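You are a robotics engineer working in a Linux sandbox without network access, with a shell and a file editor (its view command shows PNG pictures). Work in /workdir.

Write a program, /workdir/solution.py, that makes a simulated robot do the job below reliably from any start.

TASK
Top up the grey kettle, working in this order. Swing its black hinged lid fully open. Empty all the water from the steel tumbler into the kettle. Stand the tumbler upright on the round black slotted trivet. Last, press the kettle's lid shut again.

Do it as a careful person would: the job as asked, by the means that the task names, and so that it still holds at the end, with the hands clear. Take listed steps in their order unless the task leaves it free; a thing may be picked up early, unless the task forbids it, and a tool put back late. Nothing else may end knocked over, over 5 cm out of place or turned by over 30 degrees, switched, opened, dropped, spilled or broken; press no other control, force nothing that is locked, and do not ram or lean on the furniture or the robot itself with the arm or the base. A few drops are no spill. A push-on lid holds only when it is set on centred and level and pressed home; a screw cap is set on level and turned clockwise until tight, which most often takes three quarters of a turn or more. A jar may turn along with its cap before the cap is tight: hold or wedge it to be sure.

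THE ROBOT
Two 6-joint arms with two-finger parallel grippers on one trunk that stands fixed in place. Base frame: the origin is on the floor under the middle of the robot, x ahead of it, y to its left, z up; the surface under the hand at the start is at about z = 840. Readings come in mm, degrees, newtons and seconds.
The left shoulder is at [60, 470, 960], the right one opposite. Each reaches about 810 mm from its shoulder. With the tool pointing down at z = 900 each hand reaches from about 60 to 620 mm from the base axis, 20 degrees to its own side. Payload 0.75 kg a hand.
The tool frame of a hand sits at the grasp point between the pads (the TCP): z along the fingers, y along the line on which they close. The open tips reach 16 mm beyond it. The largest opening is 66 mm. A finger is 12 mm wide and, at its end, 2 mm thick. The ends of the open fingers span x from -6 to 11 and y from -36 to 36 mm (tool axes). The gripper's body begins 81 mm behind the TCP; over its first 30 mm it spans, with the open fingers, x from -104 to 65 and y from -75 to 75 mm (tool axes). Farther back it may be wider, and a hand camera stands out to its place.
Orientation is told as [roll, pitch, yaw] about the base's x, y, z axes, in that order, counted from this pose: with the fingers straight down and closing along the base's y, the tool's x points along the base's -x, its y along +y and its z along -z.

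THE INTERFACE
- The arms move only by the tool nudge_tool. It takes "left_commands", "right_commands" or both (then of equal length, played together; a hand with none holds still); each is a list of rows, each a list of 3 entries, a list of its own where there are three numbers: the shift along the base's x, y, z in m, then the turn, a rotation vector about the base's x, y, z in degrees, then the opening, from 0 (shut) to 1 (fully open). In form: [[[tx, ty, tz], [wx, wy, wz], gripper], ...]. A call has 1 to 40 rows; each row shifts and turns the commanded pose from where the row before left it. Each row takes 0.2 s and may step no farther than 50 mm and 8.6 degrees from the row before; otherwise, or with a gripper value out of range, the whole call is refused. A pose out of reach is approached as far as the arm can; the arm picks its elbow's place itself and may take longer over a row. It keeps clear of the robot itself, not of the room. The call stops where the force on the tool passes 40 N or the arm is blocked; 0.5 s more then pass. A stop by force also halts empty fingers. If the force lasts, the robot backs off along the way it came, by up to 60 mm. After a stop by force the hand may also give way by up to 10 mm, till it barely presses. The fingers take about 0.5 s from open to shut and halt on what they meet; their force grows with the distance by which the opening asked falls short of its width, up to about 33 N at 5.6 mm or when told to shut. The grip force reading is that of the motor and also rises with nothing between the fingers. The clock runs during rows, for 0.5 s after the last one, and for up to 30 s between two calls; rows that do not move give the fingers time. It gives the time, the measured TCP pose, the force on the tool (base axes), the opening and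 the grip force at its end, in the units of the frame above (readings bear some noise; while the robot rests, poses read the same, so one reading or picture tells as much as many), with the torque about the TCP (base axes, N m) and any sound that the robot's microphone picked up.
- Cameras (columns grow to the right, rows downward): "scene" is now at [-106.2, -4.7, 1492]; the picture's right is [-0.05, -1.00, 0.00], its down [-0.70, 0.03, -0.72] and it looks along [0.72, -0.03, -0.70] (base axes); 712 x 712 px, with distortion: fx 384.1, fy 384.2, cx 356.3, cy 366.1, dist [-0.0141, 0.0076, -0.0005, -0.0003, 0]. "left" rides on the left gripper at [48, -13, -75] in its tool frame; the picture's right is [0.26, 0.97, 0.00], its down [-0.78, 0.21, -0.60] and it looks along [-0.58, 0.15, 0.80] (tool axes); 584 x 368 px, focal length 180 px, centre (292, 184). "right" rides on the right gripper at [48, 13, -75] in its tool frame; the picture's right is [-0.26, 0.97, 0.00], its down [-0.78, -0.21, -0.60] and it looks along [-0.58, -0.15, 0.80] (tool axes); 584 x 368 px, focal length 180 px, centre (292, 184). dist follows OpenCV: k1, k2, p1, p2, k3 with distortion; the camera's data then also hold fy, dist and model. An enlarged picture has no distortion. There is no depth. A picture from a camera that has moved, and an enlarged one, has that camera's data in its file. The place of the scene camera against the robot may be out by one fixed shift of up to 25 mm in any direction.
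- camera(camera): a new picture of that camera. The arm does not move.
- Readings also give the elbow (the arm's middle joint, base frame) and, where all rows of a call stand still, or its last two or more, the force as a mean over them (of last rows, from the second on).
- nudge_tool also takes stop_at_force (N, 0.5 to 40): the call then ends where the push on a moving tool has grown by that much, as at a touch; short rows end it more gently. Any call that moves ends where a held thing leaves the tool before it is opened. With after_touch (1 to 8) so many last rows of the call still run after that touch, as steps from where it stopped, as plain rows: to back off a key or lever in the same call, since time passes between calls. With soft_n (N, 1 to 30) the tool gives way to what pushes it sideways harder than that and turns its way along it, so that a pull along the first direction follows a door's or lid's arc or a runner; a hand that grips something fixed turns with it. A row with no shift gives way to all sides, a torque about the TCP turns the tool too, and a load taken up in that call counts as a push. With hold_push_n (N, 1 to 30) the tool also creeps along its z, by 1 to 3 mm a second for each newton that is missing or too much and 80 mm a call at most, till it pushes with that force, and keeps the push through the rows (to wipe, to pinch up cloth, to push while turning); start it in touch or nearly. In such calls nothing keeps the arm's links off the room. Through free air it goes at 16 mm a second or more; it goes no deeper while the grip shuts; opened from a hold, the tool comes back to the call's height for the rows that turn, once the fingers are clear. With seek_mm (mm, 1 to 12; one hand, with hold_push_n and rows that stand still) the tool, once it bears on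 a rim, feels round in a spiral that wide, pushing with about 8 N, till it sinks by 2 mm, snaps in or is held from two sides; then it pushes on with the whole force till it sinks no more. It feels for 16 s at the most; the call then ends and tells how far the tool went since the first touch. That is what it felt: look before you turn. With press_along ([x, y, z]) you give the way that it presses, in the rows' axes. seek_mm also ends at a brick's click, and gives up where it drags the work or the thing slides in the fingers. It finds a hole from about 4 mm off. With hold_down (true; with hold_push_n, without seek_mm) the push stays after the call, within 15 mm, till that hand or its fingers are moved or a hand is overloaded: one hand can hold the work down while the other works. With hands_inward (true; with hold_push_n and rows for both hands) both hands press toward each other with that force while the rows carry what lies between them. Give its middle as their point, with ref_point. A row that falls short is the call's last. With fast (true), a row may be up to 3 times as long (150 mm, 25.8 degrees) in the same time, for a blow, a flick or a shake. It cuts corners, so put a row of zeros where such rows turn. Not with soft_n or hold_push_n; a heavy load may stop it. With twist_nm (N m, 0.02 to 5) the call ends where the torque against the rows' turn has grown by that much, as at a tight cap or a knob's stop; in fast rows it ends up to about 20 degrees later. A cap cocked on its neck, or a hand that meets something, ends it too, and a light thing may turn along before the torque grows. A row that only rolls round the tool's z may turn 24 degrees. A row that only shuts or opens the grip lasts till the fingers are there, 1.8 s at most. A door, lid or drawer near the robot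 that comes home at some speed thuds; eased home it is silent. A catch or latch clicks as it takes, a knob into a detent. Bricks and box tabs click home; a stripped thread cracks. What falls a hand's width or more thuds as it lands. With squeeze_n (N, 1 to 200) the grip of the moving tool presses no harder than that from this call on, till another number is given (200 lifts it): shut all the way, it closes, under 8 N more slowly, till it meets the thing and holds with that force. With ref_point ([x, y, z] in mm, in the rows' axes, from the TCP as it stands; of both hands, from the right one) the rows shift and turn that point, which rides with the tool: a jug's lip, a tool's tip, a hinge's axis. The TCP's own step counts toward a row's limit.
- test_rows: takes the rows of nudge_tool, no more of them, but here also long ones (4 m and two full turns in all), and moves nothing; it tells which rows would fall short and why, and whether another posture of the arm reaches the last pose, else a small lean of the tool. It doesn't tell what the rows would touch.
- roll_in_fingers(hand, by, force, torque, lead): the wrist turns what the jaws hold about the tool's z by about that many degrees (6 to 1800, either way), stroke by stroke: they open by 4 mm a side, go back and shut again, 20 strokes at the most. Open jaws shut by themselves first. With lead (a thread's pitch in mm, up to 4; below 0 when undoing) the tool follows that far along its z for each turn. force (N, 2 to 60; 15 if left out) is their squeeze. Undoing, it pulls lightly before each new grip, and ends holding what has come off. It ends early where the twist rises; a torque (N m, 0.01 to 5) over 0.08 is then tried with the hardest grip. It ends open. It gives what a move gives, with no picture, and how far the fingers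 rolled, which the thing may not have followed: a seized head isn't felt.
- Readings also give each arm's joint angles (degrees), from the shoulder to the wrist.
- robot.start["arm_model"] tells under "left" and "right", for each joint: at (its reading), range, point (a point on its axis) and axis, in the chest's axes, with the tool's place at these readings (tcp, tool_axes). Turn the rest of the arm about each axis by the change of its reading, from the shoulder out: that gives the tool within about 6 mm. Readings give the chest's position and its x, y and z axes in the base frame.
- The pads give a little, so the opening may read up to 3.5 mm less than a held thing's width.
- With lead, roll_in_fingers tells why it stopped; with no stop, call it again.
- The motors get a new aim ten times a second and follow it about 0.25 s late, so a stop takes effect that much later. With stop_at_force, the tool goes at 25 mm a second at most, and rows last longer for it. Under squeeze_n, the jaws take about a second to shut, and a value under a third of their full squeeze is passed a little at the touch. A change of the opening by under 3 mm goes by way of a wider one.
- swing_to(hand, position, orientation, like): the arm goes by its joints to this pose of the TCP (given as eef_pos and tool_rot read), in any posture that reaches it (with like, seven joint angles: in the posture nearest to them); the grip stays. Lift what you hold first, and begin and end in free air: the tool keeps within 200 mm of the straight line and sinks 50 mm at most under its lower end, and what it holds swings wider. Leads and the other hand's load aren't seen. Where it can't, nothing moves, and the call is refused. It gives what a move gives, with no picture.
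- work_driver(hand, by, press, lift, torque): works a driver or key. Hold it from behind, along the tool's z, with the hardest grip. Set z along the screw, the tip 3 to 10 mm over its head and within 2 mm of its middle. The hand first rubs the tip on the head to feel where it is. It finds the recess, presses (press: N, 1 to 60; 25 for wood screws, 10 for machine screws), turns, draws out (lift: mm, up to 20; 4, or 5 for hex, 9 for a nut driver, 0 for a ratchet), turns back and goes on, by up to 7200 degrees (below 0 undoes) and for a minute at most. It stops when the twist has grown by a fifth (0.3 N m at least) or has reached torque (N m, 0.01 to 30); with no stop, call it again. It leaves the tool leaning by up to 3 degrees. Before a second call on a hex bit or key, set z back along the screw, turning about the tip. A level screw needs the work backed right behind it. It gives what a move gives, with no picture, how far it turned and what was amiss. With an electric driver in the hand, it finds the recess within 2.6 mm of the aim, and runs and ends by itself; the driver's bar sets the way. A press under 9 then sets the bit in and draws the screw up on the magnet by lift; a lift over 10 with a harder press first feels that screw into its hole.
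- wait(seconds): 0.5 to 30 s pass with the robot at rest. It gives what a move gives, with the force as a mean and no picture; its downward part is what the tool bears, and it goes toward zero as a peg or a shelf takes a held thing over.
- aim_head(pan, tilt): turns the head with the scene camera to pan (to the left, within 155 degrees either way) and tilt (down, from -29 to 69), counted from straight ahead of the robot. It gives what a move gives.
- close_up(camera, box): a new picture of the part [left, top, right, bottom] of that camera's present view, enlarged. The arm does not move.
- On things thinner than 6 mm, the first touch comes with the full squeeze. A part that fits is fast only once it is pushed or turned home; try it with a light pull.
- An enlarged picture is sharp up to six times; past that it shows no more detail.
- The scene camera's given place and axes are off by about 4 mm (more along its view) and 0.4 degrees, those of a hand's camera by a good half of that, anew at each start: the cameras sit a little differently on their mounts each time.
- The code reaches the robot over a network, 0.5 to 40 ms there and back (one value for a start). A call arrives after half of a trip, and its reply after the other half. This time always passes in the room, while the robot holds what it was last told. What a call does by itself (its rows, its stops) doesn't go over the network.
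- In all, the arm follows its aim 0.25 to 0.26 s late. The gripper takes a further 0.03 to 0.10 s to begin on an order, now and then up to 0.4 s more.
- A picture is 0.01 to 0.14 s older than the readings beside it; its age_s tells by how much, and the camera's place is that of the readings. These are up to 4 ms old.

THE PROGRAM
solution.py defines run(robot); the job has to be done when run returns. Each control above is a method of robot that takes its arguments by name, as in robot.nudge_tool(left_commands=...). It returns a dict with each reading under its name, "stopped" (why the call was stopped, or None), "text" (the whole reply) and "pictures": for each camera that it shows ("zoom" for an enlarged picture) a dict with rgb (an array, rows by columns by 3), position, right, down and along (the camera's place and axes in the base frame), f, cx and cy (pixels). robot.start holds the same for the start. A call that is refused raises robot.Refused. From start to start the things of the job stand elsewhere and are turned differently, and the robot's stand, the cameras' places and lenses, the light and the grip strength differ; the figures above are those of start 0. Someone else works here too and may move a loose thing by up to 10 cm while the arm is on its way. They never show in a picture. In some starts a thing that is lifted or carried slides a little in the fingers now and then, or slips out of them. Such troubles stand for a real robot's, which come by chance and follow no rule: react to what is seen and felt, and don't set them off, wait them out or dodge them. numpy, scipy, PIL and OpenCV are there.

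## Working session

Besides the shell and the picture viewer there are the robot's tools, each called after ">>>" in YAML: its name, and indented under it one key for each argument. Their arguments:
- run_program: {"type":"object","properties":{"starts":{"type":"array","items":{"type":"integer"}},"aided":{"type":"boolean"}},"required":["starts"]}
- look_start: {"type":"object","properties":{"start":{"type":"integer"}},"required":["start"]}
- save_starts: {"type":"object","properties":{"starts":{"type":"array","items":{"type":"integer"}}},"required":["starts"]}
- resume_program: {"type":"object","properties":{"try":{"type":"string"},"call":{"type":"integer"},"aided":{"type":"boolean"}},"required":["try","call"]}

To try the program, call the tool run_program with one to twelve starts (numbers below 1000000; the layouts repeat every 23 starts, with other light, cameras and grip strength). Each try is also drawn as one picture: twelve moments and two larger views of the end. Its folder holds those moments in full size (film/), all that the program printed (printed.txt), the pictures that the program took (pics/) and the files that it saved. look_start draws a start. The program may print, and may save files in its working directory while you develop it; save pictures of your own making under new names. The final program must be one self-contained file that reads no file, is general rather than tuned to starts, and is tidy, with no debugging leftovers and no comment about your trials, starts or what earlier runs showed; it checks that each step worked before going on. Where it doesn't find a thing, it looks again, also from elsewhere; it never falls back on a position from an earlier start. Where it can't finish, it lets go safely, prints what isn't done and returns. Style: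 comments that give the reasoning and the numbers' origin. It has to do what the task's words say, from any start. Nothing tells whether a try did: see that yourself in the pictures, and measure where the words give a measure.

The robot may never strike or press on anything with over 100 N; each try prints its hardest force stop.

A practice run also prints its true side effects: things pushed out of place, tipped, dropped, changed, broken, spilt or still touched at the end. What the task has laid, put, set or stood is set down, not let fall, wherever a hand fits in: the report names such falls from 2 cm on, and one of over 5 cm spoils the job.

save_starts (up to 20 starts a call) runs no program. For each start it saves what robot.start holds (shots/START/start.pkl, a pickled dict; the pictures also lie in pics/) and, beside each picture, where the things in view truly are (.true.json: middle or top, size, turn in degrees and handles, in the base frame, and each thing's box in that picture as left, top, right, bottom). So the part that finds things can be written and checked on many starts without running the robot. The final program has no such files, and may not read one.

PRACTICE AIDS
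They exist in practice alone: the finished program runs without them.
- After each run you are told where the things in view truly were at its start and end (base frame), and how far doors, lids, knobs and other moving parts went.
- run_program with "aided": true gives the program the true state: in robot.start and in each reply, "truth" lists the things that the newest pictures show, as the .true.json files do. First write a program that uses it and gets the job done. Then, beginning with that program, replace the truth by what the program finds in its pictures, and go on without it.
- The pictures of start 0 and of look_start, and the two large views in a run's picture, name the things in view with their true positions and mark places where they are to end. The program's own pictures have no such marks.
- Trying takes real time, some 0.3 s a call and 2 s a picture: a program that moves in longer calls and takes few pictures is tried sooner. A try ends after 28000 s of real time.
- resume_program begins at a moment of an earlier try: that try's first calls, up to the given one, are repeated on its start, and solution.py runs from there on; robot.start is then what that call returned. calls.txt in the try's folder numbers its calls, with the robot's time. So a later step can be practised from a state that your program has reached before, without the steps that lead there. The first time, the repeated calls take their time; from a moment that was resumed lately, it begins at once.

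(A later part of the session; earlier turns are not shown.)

View /tmp/pours.png

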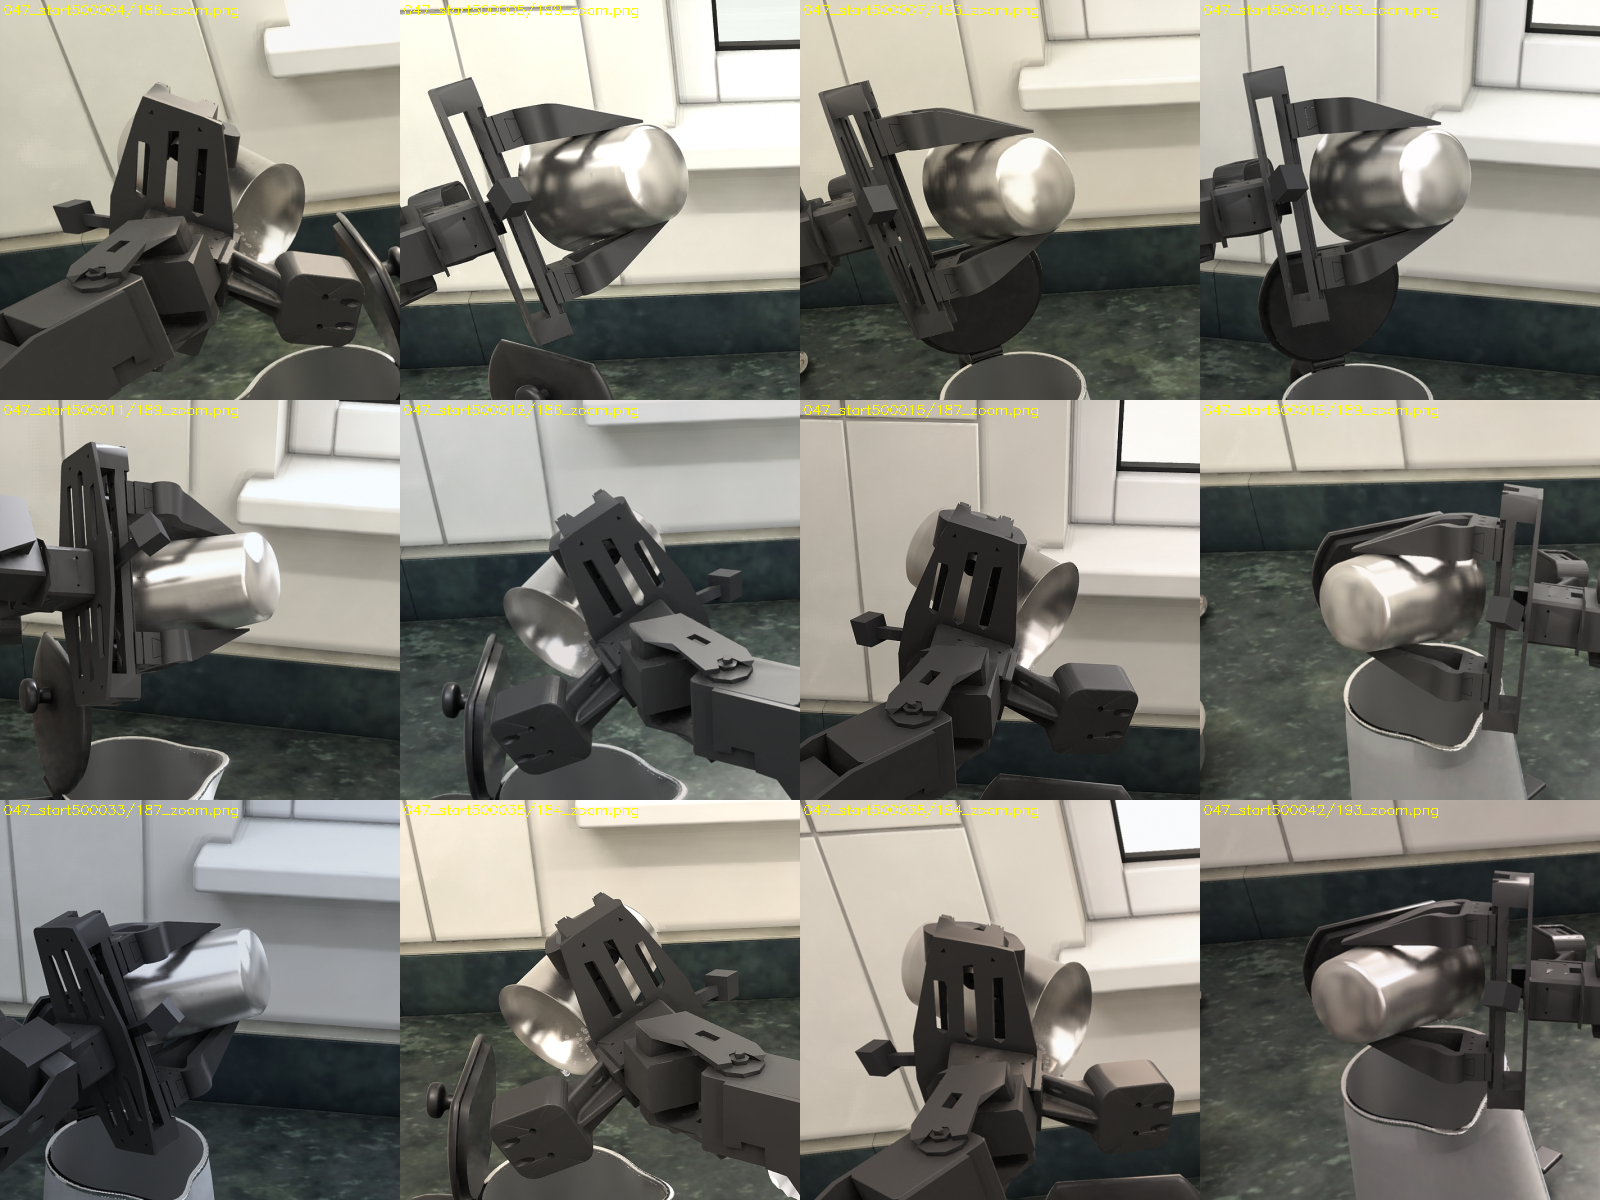

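View /tmp/ends.png

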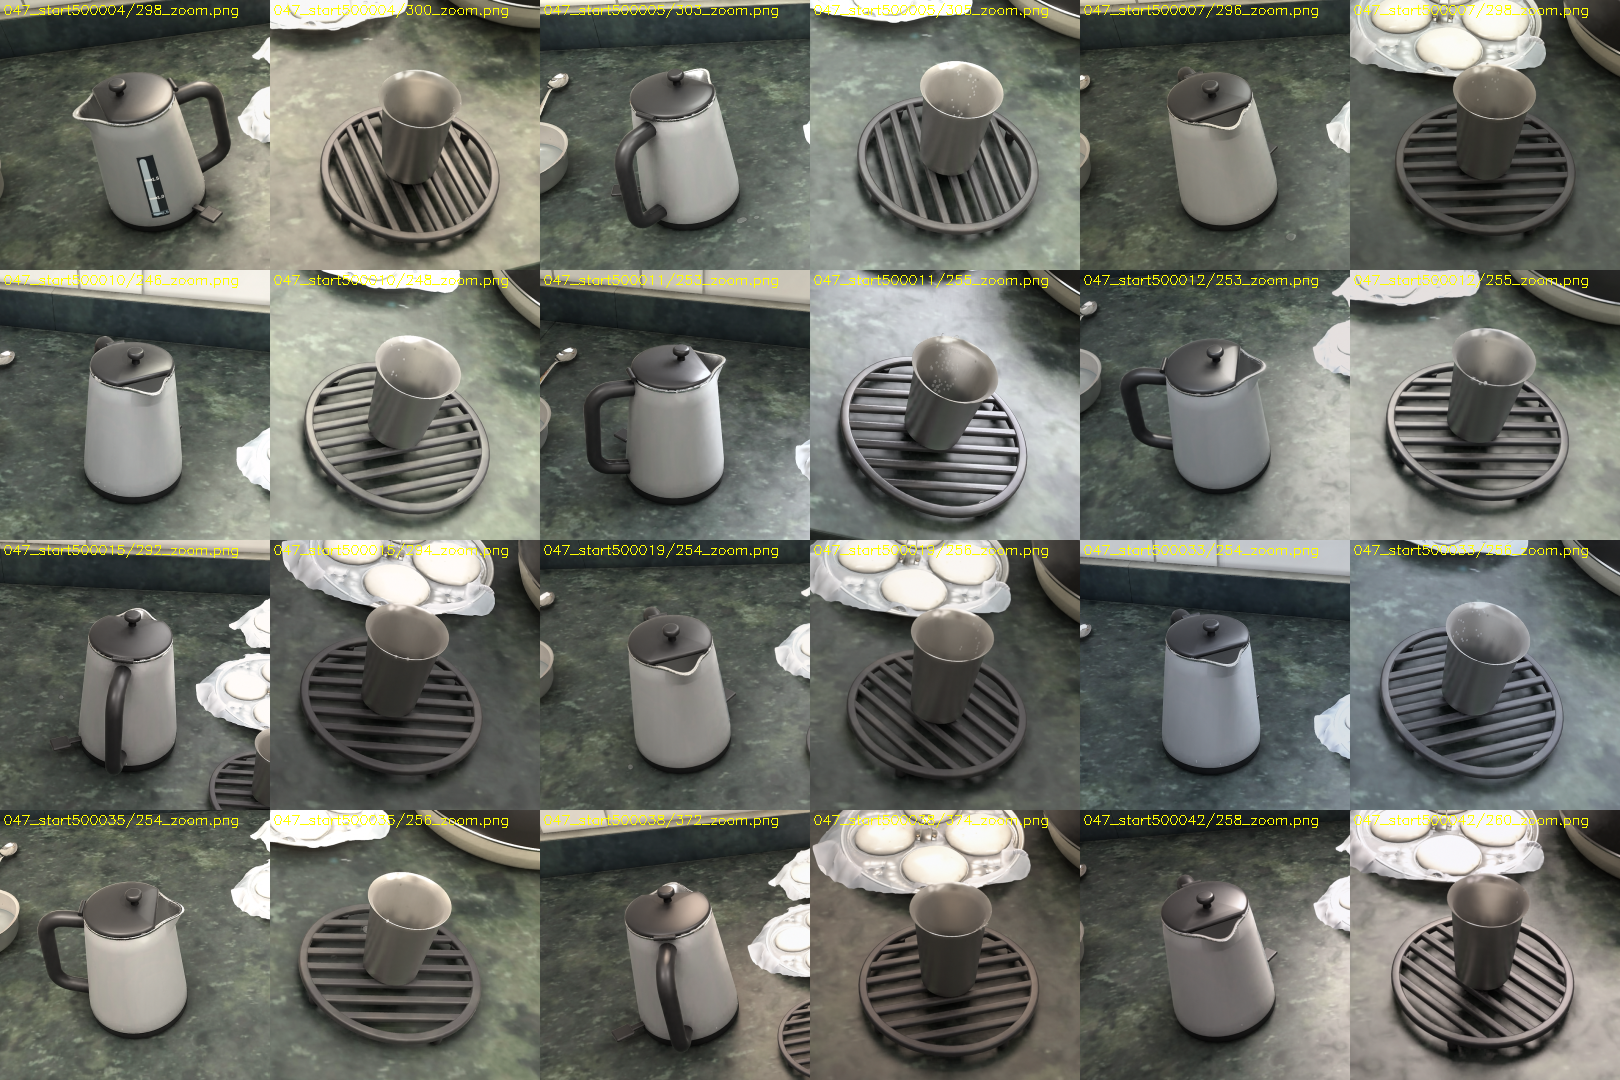

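View /workdir/runs/047_start500038/film.png

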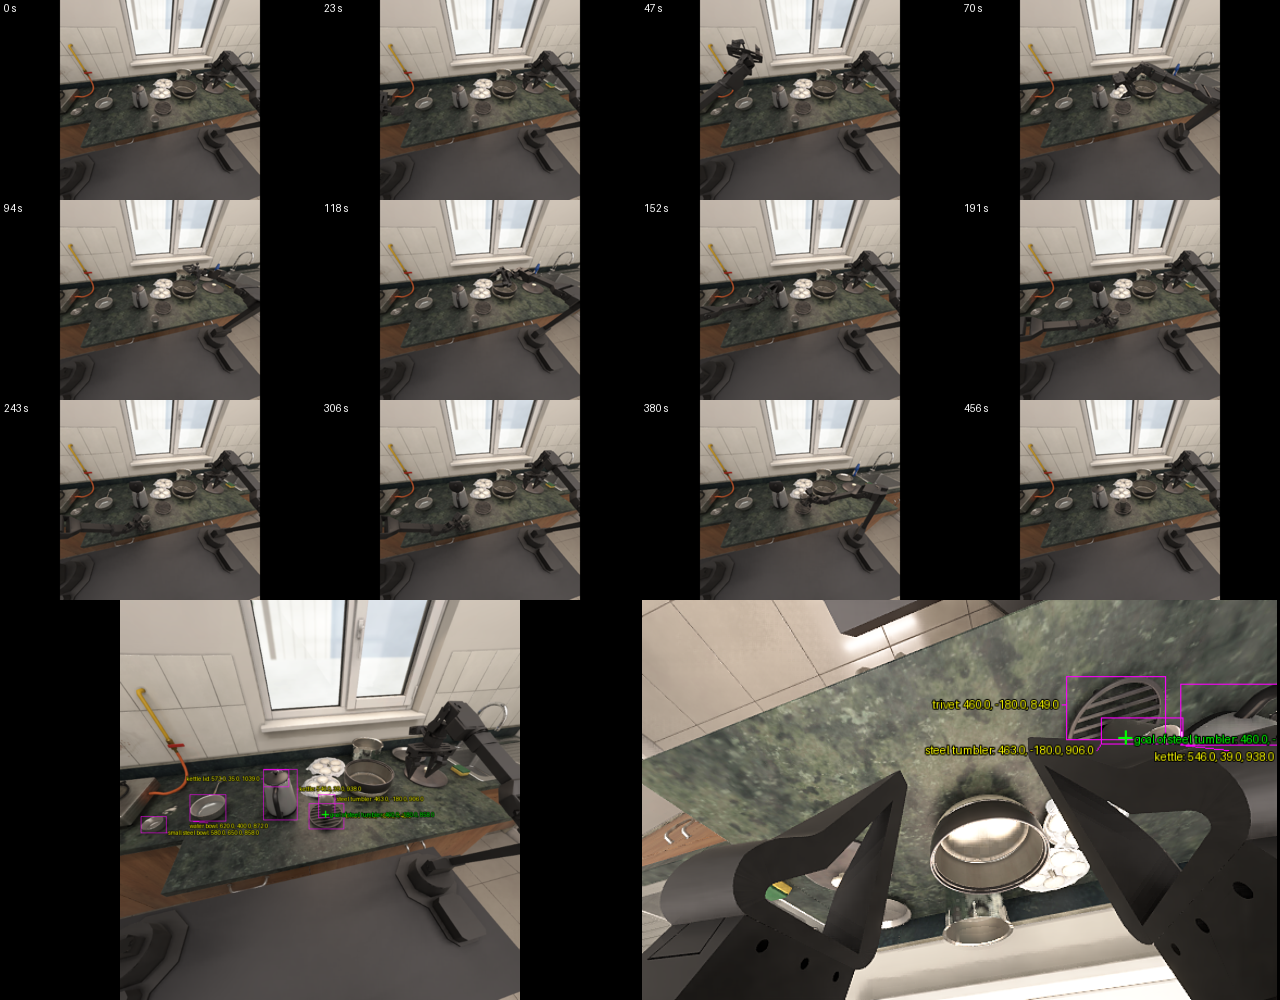

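```bash
cd /workdir && wc -l src/*.py && cat src/8*.py
```

```text
   12 src/00_head.py
  150 src/10_geometry.py
  286 src/20_arm.py
  160 src/30_calibration.py
  251 src/40_shapes.py
  398 src/50_plans.py
  235 src/60_eyes.py
  486 src/80_job.py
 1978 total


# ------------------------------------------------------------------ the job

def cheapest(plans, what):
    plans = [plan for plan in plans if plan]
    if not plans:
        raise Setback("neither arm can " + what)
    return min(plans, key=lambda plan: plan.cost)


class Job:
    # The left arm's postures for the calibration. They turn every joint far both ways, and
    # show the hand camera much of the counter from above the things on it.
    POSTURES = np.array([[-27.0, -8, 82, 0, 106, 0], [-57, -4, 79, 0, 71, 60],
                         [-57, -4, 79, 0, 71, -60], [-35, -44, 141, 0, 49, 0],
                         [-26, -36, 124, -137, -48, -115], [7, -6, 106, -97, 66, -104],
                         [7, 29, 52, -70, 113, -12], [8, 9, 76, 7, 55, 148],
                         [-44, 18, 51, 72, 103, 140], [-62, 12, 59, 138, -58, 86],
                         [2, -5, 100, 105, -83, 128]])
    # Its posture for a look with the hand camera: the counter's middle shows beside the fingers.
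    LOOKOUT = np.array([-57.0, -6, 80, 0, 73, 0])

    def __init__(self, robot):
        self.robot = robot
        self.arms = [Arm(robot, side) for side in SIDES]
        self.calibration = Calibration(self.arms)
        self.eyes = Eyes(robot, self.arms, self.calibration)
        self.kettle = self.tumbler = self.trivet = None
        self.full = True

    @property
    def holder(self):
        return next((arm for arm in self.arms if arm.hold), None)

    # -- looking

    def things(self):
        """What stands on the counter, as last seen."""
        return [thing for thing in (self.kettle, self.trivet, None if self.holder else self.tumbler)
                if thing]

    def spot(self, names, owner=None):
        """Look for these things with one camera. Gives the names of those that it misses."""
        def tumbler(x, y):
            return Tumbler(x, y, self.trivet.level(x, y) if self.trivet else COUNTER)

        missing = []
        for name in names:
            # The kettle's rim looks like the trivet and its handle like the tumbler, and the
            # tumbler's sides run across the trivet's slats.
            standing = None if self.holder else self.tumbler
            make, others = dict(kettle=(Kettle, []), tumbler=(tumbler, [self.kettle]),
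                                trivet=(Trivet, [self.kettle, standing]))[name]
            hidden = self.eyes.held() + [other for other in others if other]
            thing = self.eyes.find(make, hidden, getattr(self, name), owner)
            if thing:
                setattr(self, name, thing)
            else:
                missing.append(name)
        return missing

    def look(self):
        """Find all the things anew, with the hands out of the way. What the scene camera
        misses is looked for from above, with the hand cameras."""
        self.park()
        missing = self.spot(["kettle", "trivet"] + ([] if self.holder else ["tumbler"]))
        for arm in self.arms:
            if missing and not arm.hold:
                self.travel(arm, arm.like_left(self.LOOKOUT))
                missing = self.spot(missing, arm)
                self.park()
        if missing:
            raise Setback("not found: " + ", ".join(missing))

    def confirm(self, name, arm=None):
        """See that a thing is still where it was planned for; someone may have moved it."""
        before = getattr(self, name)
        now = self.eyes.follow(before, arm)
        if now is None:
            self.spot([name])               # so that the arm gets round it on its way back
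            if name == "kettle":
                self.kettle.lid = before.lid
            raise Setback(f"the {name} is not where it was")
        setattr(self, name, now)

    # -- moving

    def travel(self, arm, goal):
        """Go to these joint readings, round the things, with no water in the hand."""
        body = arm.hold.body() if arm.hold else hand_points(OPENING)
        path = free_path(arm, goal, body, self.things())
        if path is None:
            raise Setback(f"the {arm.side} arm has no free way")
        arm.swing(path)

    def park(self):
        for arm in self.arms:
            if arm.hold:
                # Ahead of its own shoulder, and so high that the wrist is bent by 20 degrees.
                self.carry(arm.hold.pose(arm.shoulder + [[410, 0, 130]], np.eye(3)[None]))
            elif abs(arm.q - arm.home).max() > 3:
                try:
                    self.travel(arm, arm.home)
                except Setback:
                    self.let_go(arm)        # its fingers may still be round the tumbler
                    raise

    def calibrate(self):
        if not self.calibration.sightings:
            # The scene camera may be 25 mm off in height, and outlines then 4 % off in size.
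            for rise in (0, -16, 16, 0):
                self.calibration.errors[2] = rise
                if not self.spot(["kettle"]):
                    self.eyes.gauge(self.kettle)
                    break
            self.look()
            hulls = [thing.hull() for thing in self.things()]
            self.calibration.make_map(self.eyes.counter(), hulls)
        # Seven postures settle an arm's errors. If too few serve, they are tried turned aside.
        for turn, arm in itertools.product((0, -10, 10), self.arms):
            for posture in self.POSTURES if self.calibration.count(arm) < 7 else []:
                goal = arm.like_left(posture + [turn, 0, 0, 0, 0, 0])
                path = free_path(arm, goal, hand_points(OPENING), self.things())
                if path is not None:
                    arm.swing(path)
                    arm.take(self.robot.wait(seconds=1))    # the joints creep on for a moment
                    self.calibration.sight(arm)
            self.park()
        self.calibration.solve()
        if min(self.calibration.count(arm) for arm in self.arms) < 5:
            raise Trouble("the hand cameras do not find the counter's pattern")
        self.look()

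    # -- the lid

    def swing_lid(self, closing):
        if self.holder:
            self.set_aside(self.holder)
        plans = [way.plan(arm, self.kettle, closing) for arm in self.arms
                 for way in (KnobPinch, FingerLift)]
        plan = cheapest(plans, "work the lid")
        (self.swing_by_knob if isinstance(plan, KnobPinch) else self.swing_by_edge)(plan, closing)
        self.look()

    def swing_by_knob(self, pinch, closing):
        arm, lid = pinch.arm, self.kettle.lid
        arm.set_grip(pinch.WIDTH)
        self.travel(arm, arm.joints(*pinch.pose(self.kettle, lid, pinch.BACK)))
        self.confirm("kettle", arm)
        kettle = self.kettle
        try:
            for backs, pace in (([40, 20, 15], (15, 4)), ([7, 0], (6, 4))):
                arm.move(pinch.pose(kettle, np.full(len(backs), lid), np.array(backs)), pace)
                arm.settle(*pinch.pose(kettle, lid, backs[-1]))
            # A light pinch lets the knob turn a little in it, and tugs less at the kettle.
            arm.set_grip(0, squeeze_n=6)
            if not 17 < arm.opening < 29:
                raise Setback("the fingers missed the knob")
            # The arc starts from where the hand has truly got to.
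            (tcp, tool), (meant_tcp, meant_tool) = arm.pose(), pinch.pose(kettle, lid)
            shift, turn = meant_tool.T @ (tcp - meant_tcp), meant_tool.T @ tool
            # The last degrees are taken without learning, since the lid may be at its stop.
            stages = ([np.linspace(lid, 4, 14), [0.0]] if closing
                      else [np.linspace(lid, 78, 14), [81.0], [83.0]])
            for stage, lids in enumerate(stages):
                tcps, tools = pinch.pose(kettle, np.array(lids))
                try:
                    arm.move((tcps + apply(tools, shift), tools @ turn), (5, 3), stage > 0)
                except Setback:
                    if stage:               # at the stop the knob may well slip from the pinch
                        break
                    raise
                finally:
                    lid = pinch.lid_at(kettle, arm.pose()[0] - arm.pose()[1] @ turn.T @ shift)
        finally:
            arm.set_grip(pinch.WIDTH)
            kettle.lid = lid
            arm.move(pinch.pose(kettle, np.full(3, lid), np.array([20, 40, pinch.BACK])), (10, 4))

    def swing_by_edge(self, lift, closing):
        arm, tables = lift.arm, lift.SHUTS if closing else lift.OPENS
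        near, swing, off = [np.array(table, float) for table in tables.values()]
        arm.set_grip(near[0, 4])
        self.travel(arm, arm.joints(*lift.pose(self.kettle, near[0])))
        self.confirm("kettle", arm)
        kettle = self.kettle
        for rows, pace in ((near[:2], (15, 4)), (near[1:], (5, 3))):
            arm.move(lift.pose(kettle, finer(rows, 3)), pace)
            arm.settle(*lift.pose(kettle, rows[-1]))
        if not closing:
            swing = np.vstack([swing, swing[-1] + [4, 0, 0, 0, 0], swing[-1] + [7, 0, 0, 0, 0]])
        for rows in zip(swing, swing[1:]):
            arm.grip = rows[1][4] / OPENING
            arm.move(lift.pose(kettle, finer(rows, 2)[1:]), (4, 3), touching=True)
        kettle.lid = off[-1, 0]
        arm.move(lift.pose(kettle, finer(off, 3)[1:]), (6, 3), touching=True)

    def open_lid(self):
        # The lid's angle is seen to a degree, but only to three where the lid faces the camera.
        for short in (1.5, 3, 4):
            if self.kettle.lid > self.kettle.OPEN - short:
                return
            self.swing_lid(closing=False)
        raise Setback("the lid is not fully open")

    def shut_lid(self):
        if self.kettle.lid > 10:
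            self.swing_lid(closing=True)
        if self.kettle.lid > 10:
            raise Setback("the lid is still open")
        press = cheapest([Press.plan(arm, self.kettle) for arm in self.arms], "press the lid")
        arm = press.arm
        arm.set_grip(0)
        self.travel(arm, arm.joints(*press.pose(self.kettle, press.WAIT)))
        self.confirm("kettle")
        try:
            pressed = self.lower(arm, lambda up: press.pose(self.kettle, up))
        finally:
            arm.move(press.pose(self.kettle, np.array([press.WAIT])), (10, 4), touching=True)
        self.look()
        if not pressed or self.kettle.lid > 3:
            raise Setback("the lid is not pressed home")

    def lower(self, arm, pose):
        """Go down through pose(up) till something bears the hand. Gives whether it does.

        The force reading is mostly friction, so a touch shows better in the hand's staying
        behind its aim. The arm is soft: 6 mm behind is a push of about 5 N.
        """
        arm.move(pose(np.array([14.0])), (10, 4))
        arm.settle(*pose(14.0))
        for up in np.arange(6.0, -20, -4):
            arm.move(pose(np.array([up])), (5, 4), touching=True)
            if arm.pose()[0][2] - pose(up)[0][2] > 6:
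                return True
        return False

    # -- the tumbler

    def stands(self, arm, place, hold):
        under = self.trivet.level(*place[:2]) > COUNTER
        return Stand.plans(arm, place, hold, [self.kettle] + ([] if under else [self.trivet]))[:4]

    def on_trivet(self):
        return self.trivet.place + Trivet.HEIGHT * UP

    def check_hold(self, arm):
        """See that the tumbler is in the hand, and how it sits there."""
        if not arm.grips_tumbler():
            self.let_go(arm)
            raise Setback("the tumbler is not in the hand")
        arm.hold = self.eyes.in_hand(arm)

    def pick_up(self, stand):
        arm, hold = stand.arm, Hold()
        arm.set_grip(OPENING)
        self.travel(arm, arm.joints(*stand.pose(hold, *stand.SIDEWAYS[0])))
        self.confirm("tumbler")
        stand.place = self.tumbler.place
        arm.move(stand.pose(hold, np.array([78, 70]), np.array([45, 4])), (15, 4))
        arm.settle(*stand.pose(hold, 70, 0))
        self.confirm("tumbler", arm)
        stand.place = self.tumbler.place
        try:
            # The open fingers pass the tumbler by 4 mm on each side, so the aim is made good
            # just before their tips reach it.
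            arm.move(stand.pose(hold, np.array([60, 50, 42]), 0), (8, 4))
            arm.settle(*stand.pose(hold, 42, 0))
            arm.move(stand.pose(hold, np.array([30, 15, 0]), 0), (5, 4))
            arm.set_grip(0, squeeze_n=30)
            if not arm.grips_tumbler():
                raise Setback("the fingers missed the tumbler")
        except Setback:
            self.let_go(arm)
            raise
        arm.hold, arm.load = hold, 0.2 if self.full else 0.08
        arm.move(stand.pose(hold, 0, np.array([15, 35, stand.LIFT])), (6, 4))
        self.check_hold(arm)

    def let_go(self, arm):
        """Open the hand, and if it is as low as the tumbler, draw it back level and then up."""
        arm.relax()
        arm.set_grip(OPENING)
        arm.hold, arm.load = None, 0.0
        tcp, tool = arm.pose()
        if tcp[2] < COUNTER + Trivet.HEIGHT + Tumbler.HEIGHT + 20:
            back, up = finer(Stand.SIDEWAYS[::-1], 2)[1:].T
            way = apply(rot_z(atan2(tool[1, 2], tool[0, 2])), vec(-back, 0, up + back / 20))
            arm.move((tcp + way, [tool] * len(way)), (8, 4))

    def carry(self, onward):
        """Bring the tumbler to the first of these poses of the hand."""
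        arm = self.holder
        path, _ = level_path(arm, arm.q, arm.hold, onward, self.things())
        if path is not None:
            arm.follow(path, (20, 4))
        elif self.full:
            raise Setback("there is no level way for the tumbler")
        else:
            self.travel(arm, arm.joints(onward[0][0], onward[1][0]))
        self.check_hold(arm)

    def put_down(self, stand):
        arm = stand.arm
        self.carry(stand.away(arm.hold))
        if stand.place[2] > COUNTER:
            self.confirm("trivet")
            stand.place = self.on_trivet()
        hold = arm.hold.for_standing()
        if not self.lower(arm, lambda up: stand.pose(hold, 0, up)):
            arm.move(stand.pose(hold, 0, np.array([stand.LIFT])), (10, 4))
            raise Setback("nothing bears the tumbler")
        self.tumbler = Tumbler(*stand.place)
        self.let_go(arm)
        self.look()

    def route(self, uses, onward):
        """The cheapest of the uses that the tumbler can be brought to, with the way to pick it
        up for that (None if it is in the hand). onward(use, hold) gives a use's poses."""
        hold = self.holder.hold if self.holder else Hold()
        pairs = [(use.cost, None, use) for use in uses if use.arm.hold]
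        for arm in [] if self.holder else self.arms:
            pairs += [(stand.cost + use.cost, stand, use)
                      for stand in self.stands(arm, self.tumbler.place, hold)
                      for use in uses if use.arm is arm]
        winner, lowest = None, np.inf
        for cost, stand, use in sorted(pairs, key=lambda pair: pair[0]):
            if cost + 1 >= lowest:
                break
            q = stand.lifted(hold) if stand else use.arm.q
            if self.full:
                things = [self.kettle, self.trivet]
                cost += level_path(use.arm, q, hold, onward(use, hold), things)[1]
            if cost < lowest:
                winner, lowest = (stand, use), cost
        return winner

    def set_aside(self, giver, taker=None):
        """Stand the tumbler on bare counter, where the taker or else the giver can take it."""
        # The places lie between the arms, a finger's width clear of the kettle and the trivet.
        places = self.calibration.level_places(45)
        places = places[(places[:, 0] < 450) & (abs(places[:, 1]) < 220)]
        places = places[(self.kettle.to_body(places) > 70) & (self.trivet.distance(places) > 55)]
        uses = []
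        for place in places:
            takes = self.stands(taker or giver, place, Hold())
            for stand in self.stands(giver, place, giver.hold or Hold())[:2] if takes else []:
                stand.cost += takes[0].cost
                uses.append(stand)
        route = self.route(sorted(uses, key=lambda use: use.cost)[:8], Stand.away)
        if not route:
            raise Setback("there is no place to stand the tumbler meanwhile")
        if route[0]:
            self.pick_up(route[0])
        self.put_down(route[1])

    def fetch(self, plans, onward):
        """Get the tumbler into a hand that can do one of plans(arm, hold). Gives that plan.

        Where it is in the wrong hand, or sits badly in the right one, it is stood down and
        taken anew.
        """
        for _ in range(2):
            uses = [use for arm in self.arms for use in plans(arm, Hold())]
            route = None if self.holder else self.route(uses, onward)
            if route:
                self.pick_up(route[0])
            if self.holder:
                route = self.route(plans(self.holder, self.holder.hold), onward)
            if route:
                return route[1]
            taker = cheapest(uses, "bring the tumbler there").arm
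            self.set_aside(self.holder or self.arms[taker is self.arms[0]], taker)
        raise Setback("the tumbler could not be fetched")

    def empty_tumbler(self):
        def plans(arm, hold):
            pours = Pour.plans(arm, self.kettle, hold)
            # An arm that cannot reach the trivet afterwards has to pass the tumbler on.
            puts = [stand.cost for stand in self.stands(arm, self.on_trivet(), hold)]
            for pour in pours:
                pour.cost += min(puts + [4])
            return pours

        def onward(pour, hold):
            return pour.poses(self.kettle, hold, pour.TILTS)

        if self.kettle.lid < 70:
            self.open_lid()
        pour = self.fetch(plans, onward)
        self.confirm("kettle")
        self.carry(onward(pour, pour.arm.hold))
        self.tip_out(pour)

    def tip_out(self, pour):
        arm, trail = pour.arm, [pour.arm.q]

        def check(tilt):
            self.confirm("kettle")
            if not pour.suits(self.kettle, tilt):
                raise Setback("the tumbler has slid in the fingers")

        def tip(start, end, pace):
            poses = pour.poses(self.kettle, arm.hold, np.linspace(start, end, 12))
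            trail.extend(arm.joint_path(*poses, near=arm.q))
            arm.move(poses, pace)

        try:
            check(0)
            tip(0, pour.FLOWING, (12, 4))
            self.check_hold(arm)
            check(pour.FLOWING)
            tip(pour.FLOWING, pour.FLOWING, (6, 2))     # to where these last looks put it
            arm.settle(*pour.poses(self.kettle, arm.hold, pour.FLOWING), within=2)
            # Tipped by 8 degrees a second, it gives a thin stream that does not splash.
            tip(pour.FLOWING, 75, (6, 1.6))
            arm.load = 0.12
            tip(75, pour.TILTS[-1], (8, 2))
            arm.load = 0.08
            arm.take(self.robot.wait(seconds=2))
            self.check_hold(arm)
            # Its wall flares outward, so no water can stay once its axis is past level.
            if acos(arm.hold.tumbler(*arm.pose()).axes[2, 2]) < 98:
                raise Setback("the tumbler has not tipped far enough")
            self.full = False
        finally:
            # The joints can always go back the way they came, however the tumbler has slid.
            arm.follow(trail[norm(np.array(trail) - arm.q).argmin()::-1], (14, 4))

    def stand_tumbler(self):
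        def plans(arm, hold):
            return self.stands(arm, self.on_trivet(), hold)

        def is_there():
            # Within 35 mm of the middle, all of its foot is well inside the trivet's ring.
            return not self.holder and norm(self.tumbler.place - self.on_trivet()) < 35

        if not is_there():
            self.put_down(self.fetch(plans, Stand.away))
        if not is_there():
            raise Setback("the tumbler does not stand on the trivet")

    # -- the whole

    def do(self, step):
        """Do a step, and after a setback look again and try anew. Every third try begins with
        empty hands, since it may be the hold on the tumbler that is in the way."""
        for attempt in range(8):
            try:
                if attempt and self.holder:
                    self.holder.set_grip(0)
                    self.check_hold(self.holder)
                    if attempt % 3 == 0:
                        self.set_aside(self.holder)
                if attempt:
                    self.look()
                return step()
            except Setback as setback:
                print("Setback:", setback)
        raise Trouble("too many setbacks")

    def withdraw(self):
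        """Stand the tumbler down if it is in a hand, and take the hands away."""
        try:
            if self.holder:
                self.set_aside(self.holder)
            self.park()
        except (Trouble, self.robot.Refused) as trouble:
            print("The hands are not clear:", trouble)


def run(robot):
    job = Job(robot)
    steps = [(job.calibrate, "finding the things"), (job.open_lid, "opening the lid"),
             (job.empty_tumbler, "emptying the tumbler into the kettle"),
             (job.stand_tumbler, "standing the tumbler on the trivet"),
             (job.shut_lid, "pressing the lid shut")]
    for index, (step, _) in enumerate(steps):
        try:
            job.do(step)
        except (Trouble, robot.Refused) as trouble:
            print(f"Stopped: {trouble}. Not done:", ", ".join(name for _, name in steps[index:]))
            job.withdraw()
            return
    print("Done.")
```

```bash
cd /workdir && python3 - <<'E'
import cv2, numpy as np
d='runs/047_start500038/pics/'
names=['176_zoom','177_left','194_zoom','195_left','201_zoom','202_left','214_zoom','215_left','218_zoom','219_left','225_zoom','226_left','240_zoom','241_left','244_zoom','245_left','251_zoom','252_left','265_zoom','266_left','268_zoom','269_left','293_zoom','296_zoom']
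tiles=[]
for n in names:
    im=cv2.imread(d+n+'.png')
    h,w=im.shape[:2]; s=min(400/w,260/h)
    im=cv2.resize(im,(int(w*s),int(h*s)),interpolation=cv2.INTER_AREA)
    t=np.zeros((260,400,3),np.uint8); t[:im.shape[0],:im.shape[1]]=im
    cv2.putText(t,n,(4,14),0,0.5,(0,255,255),1); tiles.append(t)
cv2.imwrite('/tmp/s.png',np.vstack([np.hstack(tiles[i:i+4]) for i in range(0,24,4)]))
E
cat src/20_arm.py
```

```text
# ------------------------------------------------------------------ the arms

# Link sizes and joint ranges as robot.start["arm_model"] gives them. The joints are waist,
# shoulder, elbow, forearm roll, wrist pitch and hand roll; at zero all links point up.
UPPER_ARM = np.array([59.6, 0.0, 300.0])
FOREARM, HAND = 300.0, 199.7
FOOT = np.array([0.0, 0.0, -127.0])         # the arm's mounting plate, from the shoulder
# The ranges keep 5 degrees off the stops. The elbow stays bent by 35 degrees, because on a
# straighter arm the joints' friction alone reads as a force near the 40 N that ends a move.
JOINT_LOW = np.array([-170.0, -99, 35, -165, -100, -168])
JOINT_HIGH = np.array([170.0, 65, 170, 165, 121, 168])
OPENING = 66.0
MOST_ROWS = 40                              # in one call
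TOOL_DOWN = np.diag([-1.0, 1, -1])          # the tool's axes where its orientation reads zero


def arm_links(q):
    """Elbow, wrist, TCP (all from the shoulder) and tool axes at these joint angles."""
    waist = rot_z(q[..., 0])
    elbow = apply(waist @ rot_y(q[..., 1]), UPPER_ARM)
    forearm = waist @ rot_y(q[..., 1] + q[..., 2])
    wrist = elbow + FOREARM * forearm[..., 2]
    tool = forearm @ rot_z(q[..., 3]) @ rot_y(q[..., 4]) @ rot_z(q[..., 5])
    return elbow, wrist, wrist + HAND * tool[..., 2], tool


def arm_joints(tcp, tool, roll):
    """The elbow-up joint angles for a pose, with the forearm rolled least from `roll`.

    At a straight wrist the forearm's roll is undetermined. Within about 2 degrees of that it
    is left as it was, which costs less than a degree of the tool's direction.
    """
    wrist = tcp - HAND * tool[..., 2]
    upper, reach = norm(UPPER_ARM), norm(wrist)
    kink = atan2(UPPER_ARM[0], UPPER_ARM[2])
    waist = atan2(wrist[..., 1], wrist[..., 0])
    shoulder = (atan2(norm(wrist[..., :2]), wrist[..., 2]) - kink
                - acos((reach ** 2 + upper ** 2 - FOREARM ** 2) / (2 * reach * upper)))
    elbow = acos((reach ** 2 - upper ** 2 - FOREARM ** 2) / (2 * upper * FOREARM)) + kink
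    m = inv(rot_z(waist) @ rot_y(shoulder + elbow)) @ tool
    bend = (1 - m[..., 2, 2] ** 2) ** 2
    change = wrap(2 * (atan2(m[..., 1, 2], m[..., 0, 2]) - roll)) / 2
    roll = roll + change * bend / (bend + sin(2) ** 4)
    m = rot_z(-roll) @ m
    pitch = atan2(m[..., 0, 2], m[..., 2, 2])
    m = rot_y(-pitch) @ m
    return np.stack([waist, shoulder, elbow, roll, pitch, atan2(m[..., 1, 0], m[..., 0, 0])], -1)


def in_range(q, slack=0):
    return ((q > JOINT_LOW - slack) & (q < JOINT_HIGH + slack)).all(-1)


class Arm:
    """One arm: where its hand truly is, and moves that make up for friction and sag.

    The readings are off by a fixed error in each joint's zero, a lean of the mounting plate
    and the seat of the hand camera. These are unknown at first and are set by Calibration.
    """

    def __init__(self, robot, side):
        self.robot, self.side = robot, side
        self.sign = 1 if side == "right" else -1
        self.mirror = np.array([self.sign, 1, 1, self.sign, 1, self.sign])
        self.shoulder = np.array([60.0, -470.0 * self.sign, 960.0])
        self.zeros, self.lean, self.base = np.zeros(6), np.eye(3), self.shoulder
        self.seat = np.zeros(6)
        self.grip = 1.0
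        self.hold, self.load = None, 0.0    # how the tumbler sits in the fingers, and its kg
        self.way = np.zeros(6)              # the way that each joint last moved
        self.take(robot.start)
        self.home = self.aim = self.q
        self.command = self.q + self.lead(self.q, self.way)
        self.bias = np.zeros(6)             # what the commands need beyond their lead

    def set_errors(self, errors):
        self.zeros, self.seat = errors[:6], errors[11:]
        self.lean = rot([errors[6], errors[7], 0])
        self.base = self.shoulder + FOOT - self.lean @ FOOT + errors[8:11]

    def take(self, reply):
        """Note the readings of a reply."""
        self.q = np.delete(np.array(reply[self.side + "_joint angles"], float), 2) * self.mirror
        turn = Rotation.from_euler("xyz", reply[self.side + "_tool_rot"], degrees=True)
        self.reading = (self.q, np.array(reply[self.side + "_eef_pos"], float),
                        turn.as_matrix() @ TOOL_DOWN)
        self.opening = reply[self.side + "_opening"]

    def grips_tumbler(self):
        """Shut on the tumbler, the fingers read 50 to 64 mm, by how high they hold it."""
        return 44 < self.opening < 65

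    def like_left(self, posture):
        """This arm's mirror image of a posture of the left arm."""
        return posture * np.where([1, 0, 0, 1, 0, 1], -self.sign, 1)

    # -- true poses

    def links(self, q):
        """True elbow, wrist, TCP and tool axes at these joint readings."""
        *points, tool = arm_links(q + self.zeros)
        return [self.base + apply(self.lean, point) for point in points] + [self.lean @ tool]

    def pose(self, reading=None):
        """The true TCP and tool axes. The pose reading is finer than the joint readings."""
        q, tcp, tool = reading or self.reading
        _, _, told_tcp, told_tool = arm_links(q)
        _, _, true_tcp, true_tool = self.links(q)
        turn = true_tool @ told_tool.T
        return true_tcp + turn @ (tcp - self.shoulder - told_tcp), turn @ tool

    def true_view(self, view, reading):
        """A picture of the hand camera with the camera where it truly was."""
        _, told_tcp, told_tool = reading
        tcp, tool = self.pose(reading)
        position = tcp + tool @ (told_tool.T @ (view.position - told_tcp) + self.seat[:3])
        axes = tool @ rot(self.seat[3:]) @ told_tool.T @ view.axes
        return View(view.rgb, position, axes, view.focal, view.centre)

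    def axes(self, point, pitch, slant=0.0, roll=0.0):
        """Tool axes that point from the shoulder toward the point, pitched down, slanted to
        the left and rolled. With no slant the forearm needn't roll, so the wrist can pass
        through its straight, singular posture."""
        local = apply(self.lean.T, point - self.base)
        heading = atan2(local[..., 1], local[..., 0]) + slant
        return self.lean @ rot_z(heading) @ rot_y(pitch + 90.0) @ rot_z(roll)

    def joints(self, tcp, tool, near=None):
        """Joint readings for a true pose, with the forearm rolled little or as in near."""
        roll = 0.0 if near is None else near[..., 3] + self.zeros[3]
        local = apply(self.lean.T, tcp - self.base)
        return arm_joints(local, self.lean.T @ tool, roll) - self.zeros

    def joint_path(self, tcps, tools, near=None):
        """Joint readings along poses (first axis), each wrist posture near the one before."""
        path = []
        for tcp, tool in zip(tcps, tools):
            near = self.joints(tcp, tool, near)
            path.append(near)

    # -- moving

    def lead(self, q, way):
        """How far the command must be ahead of each joint to move it that way.

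        Stepping the joints to and fro shows it. Friction leaves the shoulder and the elbow a
        play that grows with the torque that they bear, to 2.3 degrees or 20 mm at full stretch.
        The play is taken a little small, so that a joint that turns back does not overshoot.
        """
        elbow, wrist, tcp, _ = [norm(point[:2]) / 1000 for point in arm_links(q)]
        # Torques in N m, from the kg that the links' ends bear.
        at_elbow = 9.81 * (1.25 * (wrist - elbow) + 0.4 * (tcp - wrist) + self.load * (tcp - elbow))
        at_shoulder = max(at_elbow + 9.81 * (2.1 + self.load) * elbow * np.sign(q[1] + 11.2), 1)
        forward = np.r_[0.07, 0.3 - 0.085 * at_shoulder, 0.1 - 0.05 * at_elbow, 0.05, -0.05, 0.05]
        backward = -np.r_[0.07, 0.45 + 0.265 * at_shoulder, 0.2 + 0.1 * at_elbow, 0.05, 0.2, 0.05]
        return (forward + backward) / 2 + way * (forward - backward) / 2

    def learn(self):
        """Take the error at rest in free air for a fault of the lead, and aim anew from here.

        The limits are the largest such faults. They keep a blocked hand from pushing ever harder.
        """
        limit = np.array([0.5, 0.8, 0.8, 2, 2, 2])
        self.bias = np.clip(self.command - self.q - self.lead(self.q, self.way), -limit, limit)
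        self.aim = self.q

    def finish(self, reply):
        """Note how a call ended. Gives False if a row fell short of its pose, which ends a call,
        and raises a Setback if the arm was stopped or has strayed."""
        self.take(reply)
        short = "out of reach" in reply["text"]
        stray = norm(arm_links(self.q)[2] - arm_links(self.aim)[2])
        failed = reply["stopped"] or (max(stray, *abs(self.q - self.aim)) > 40 and not short)
        if short or failed:
            self.aim, self.command, self.bias = self.q, self.q + self.lead(self.q, 0), np.zeros(6)
        if failed:
            raise Setback(f"the {self.side} arm did not get there ({reply['stopped']})")
        return not short

    def swing(self, path):
        """Go straight in the joints through these postures. Rows are no good for changing the
        posture, since they can stall at a straight wrist. Short legs keep swing_to on the line."""
        for goal in path:
            legs = int(np.ceil(abs((goal - self.q) / [45, 45, 45, 90, 70, 180]).max() - 0.01))
            for q in np.linspace(self.q, goal, legs + 1)[1:]:
                self.way = np.where(abs(q - self.q) > 0.5, np.sign(q - self.q), self.way)
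                command = q + self.lead(q, self.way)
                _, _, tcp, tool = arm_links(command)
                turn = Rotation.from_matrix(tool @ TOOL_DOWN).as_euler("xyz", degrees=True)
                try:
                    reply = self.robot.swing_to(
                        hand=self.side, position=(self.shoulder + tcp).tolist(),
                        orientation=turn.tolist(),
                        like=np.insert(command * self.mirror, 2, 0).tolist())
                except self.robot.Refused:
                    # swing_to wants more room than there is right beside a thing.
                    self.follow([q], (20, 6))
                    continue
                self.aim, self.command, self.bias = q, command, np.zeros(6)
                self.finish(reply)

    def send(self, steps, rest=1, relaxed=False, **options):
        """Go from the last aim through these joint readings. Gives False if a row fell short."""
        commands, last = [self.command], self.aim
        for q in steps:
            moves = abs(q - last) > 0.1     # less than that is the readings' rounding
            self.way = np.where(moves, np.sign(q - last), self.way) * (not relaxed)
            last = np.where(moves, q, last)
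            commands.append(q + self.lead(q, self.way) + self.bias)
        self.aim, self.command = steps[-1], commands[-1]
        _, _, tcps, tools = arm_links(np.array(commands))
        rows = []
        for shift, turn in zip(np.diff(tcps, axis=0), rotvec(tools[1:] @ inv(tools[:-1]))):
            parts = int(max(norm(shift) / 48, norm(turn) / 8.4)) + 1
            rows += [[(shift / parts / 1000).tolist(), (turn / parts).tolist(), self.grip]] * parts
        rows += [[[0, 0, 0], [0, 0, 0], self.grip]] * rest
        for first in range(0, len(rows), MOST_ROWS):
            part = {self.side + "_commands": rows[first:first + MOST_ROWS]}
            reply = self.robot.nudge_tool(**part, **options)
            if reply["stopped"] or "out of reach" in reply["text"]:
                break
        return self.finish(reply)

    def follow(self, path, pace, touching=False, restarts=3):
        """Go along a joint path at pace = (mm, degrees) a row, easing in and out."""
        if not touching:
            self.learn()
        path = np.vstack([self.aim, path])
        _, _, tcps, tools = arm_links(path)
        length = np.maximum(norm(np.diff(tcps, axis=0)) / pace[0],
                            norm(rotvec(tools[1:] @ inv(tools[:-1]))) / pace[1])
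        length = np.maximum(length, abs(np.diff(path, axis=0)).max(1) / 10)
        along = np.r_[0, np.cumsum(length + 1e-6)]
        # A call ends at rest, so each call's part is eased by itself, which takes spare rows.
        ends = np.linspace(0, along[-1], int(along[-1] / (MOST_ROWS - 6)) + 2)
        for start, end in zip(ends, ends[1:]):
            count = int(np.ceil(end - start + min(2, end - start)))
            speed = np.minimum(np.minimum(np.arange(count), np.arange(count)[::-1]) + 1, 3)
            marks = start + (end - start) * np.cumsum(speed) / speed.sum()
            steps = np.array([np.interp(marks, along, q) for q in path.T]).T
            if self.send(steps):
                continue
            if not restarts:
                raise Setback(f"the {self.side} arm is stuck in its posture")
            # Rows can stall at a straight wrist, where only the sum of the two rolls counts.
            # A fresh start from there gets through.
            ahead = steps - self.q
            reached = marks[(norm(ahead[:, :3]) + abs(ahead[:, 3] + ahead[:, 5])).argmin()]
            return self.follow(path[along > reached - 1e-3], pace, touching, restarts - 1)

    def move(self, poses, pace, touching=False):
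        """Go through true poses = (TCPs, tool axes), unless a joint would pass its stop. A roll
        that goes beyond half a turn shows as a jump, and would turn the hand the wrong way."""
        path = self.joint_path(*poses, near=self.q)
        if not in_range(path, 8).all() or abs(np.diff([self.q, *path], axis=0)).max() > 120:
            raise Setback(f"the {self.side} arm cannot go that way from its posture")
        self.follow(path, pace, touching)

    def settle(self, tcp, tool, within=1.7, tries=8):
        """Work off what is left of the error at a true pose."""
        bias = self.bias
        for _ in range(tries):
            now_tcp, now_tool = self.pose()
            # A degree counts as 1.5 mm. The damping keeps a straight wrist from rolling.
            error = np.r_[tcp - now_tcp, 1.5 * rotvec(tool @ now_tool.T)]
            if norm(error[:3]) < within and norm(error[3:]) < 1.2 * within:
                return
            _, _, tcps, tools = self.links(self.q + np.vstack([np.zeros(6), np.eye(6)]))
            jacobian = np.vstack([(tcps[1:] - tcps[0]).T, 1.5 * rotvec(tools[1:] @ tools[0].T).T])
            step = np.linalg.solve(jacobian.T @ jacobian + 0.05 * np.eye(6), jacobian.T @ error)
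            self.learn()
            self.send([self.q + 0.8 * step], rest=2)
        # The hand rests on something, and the push on that is no fault of the lead.
        self.bias = bias

    def set_grip(self, opening, **options):
        """Work the fingers. With a light squeeze they take 2.3 s, and they may begin 0.4 s late.
        The arm waits midway in its play, where it does not creep."""
        self.grip = float(np.clip(opening / OPENING, 0, 1))
        self.send([self.aim], rest=10, relaxed=True, **options)

    def relax(self):
        """Stop pushing: aim at where the arm is, midway within the play of its friction."""
        self.send([self.q], relaxed=True)
```

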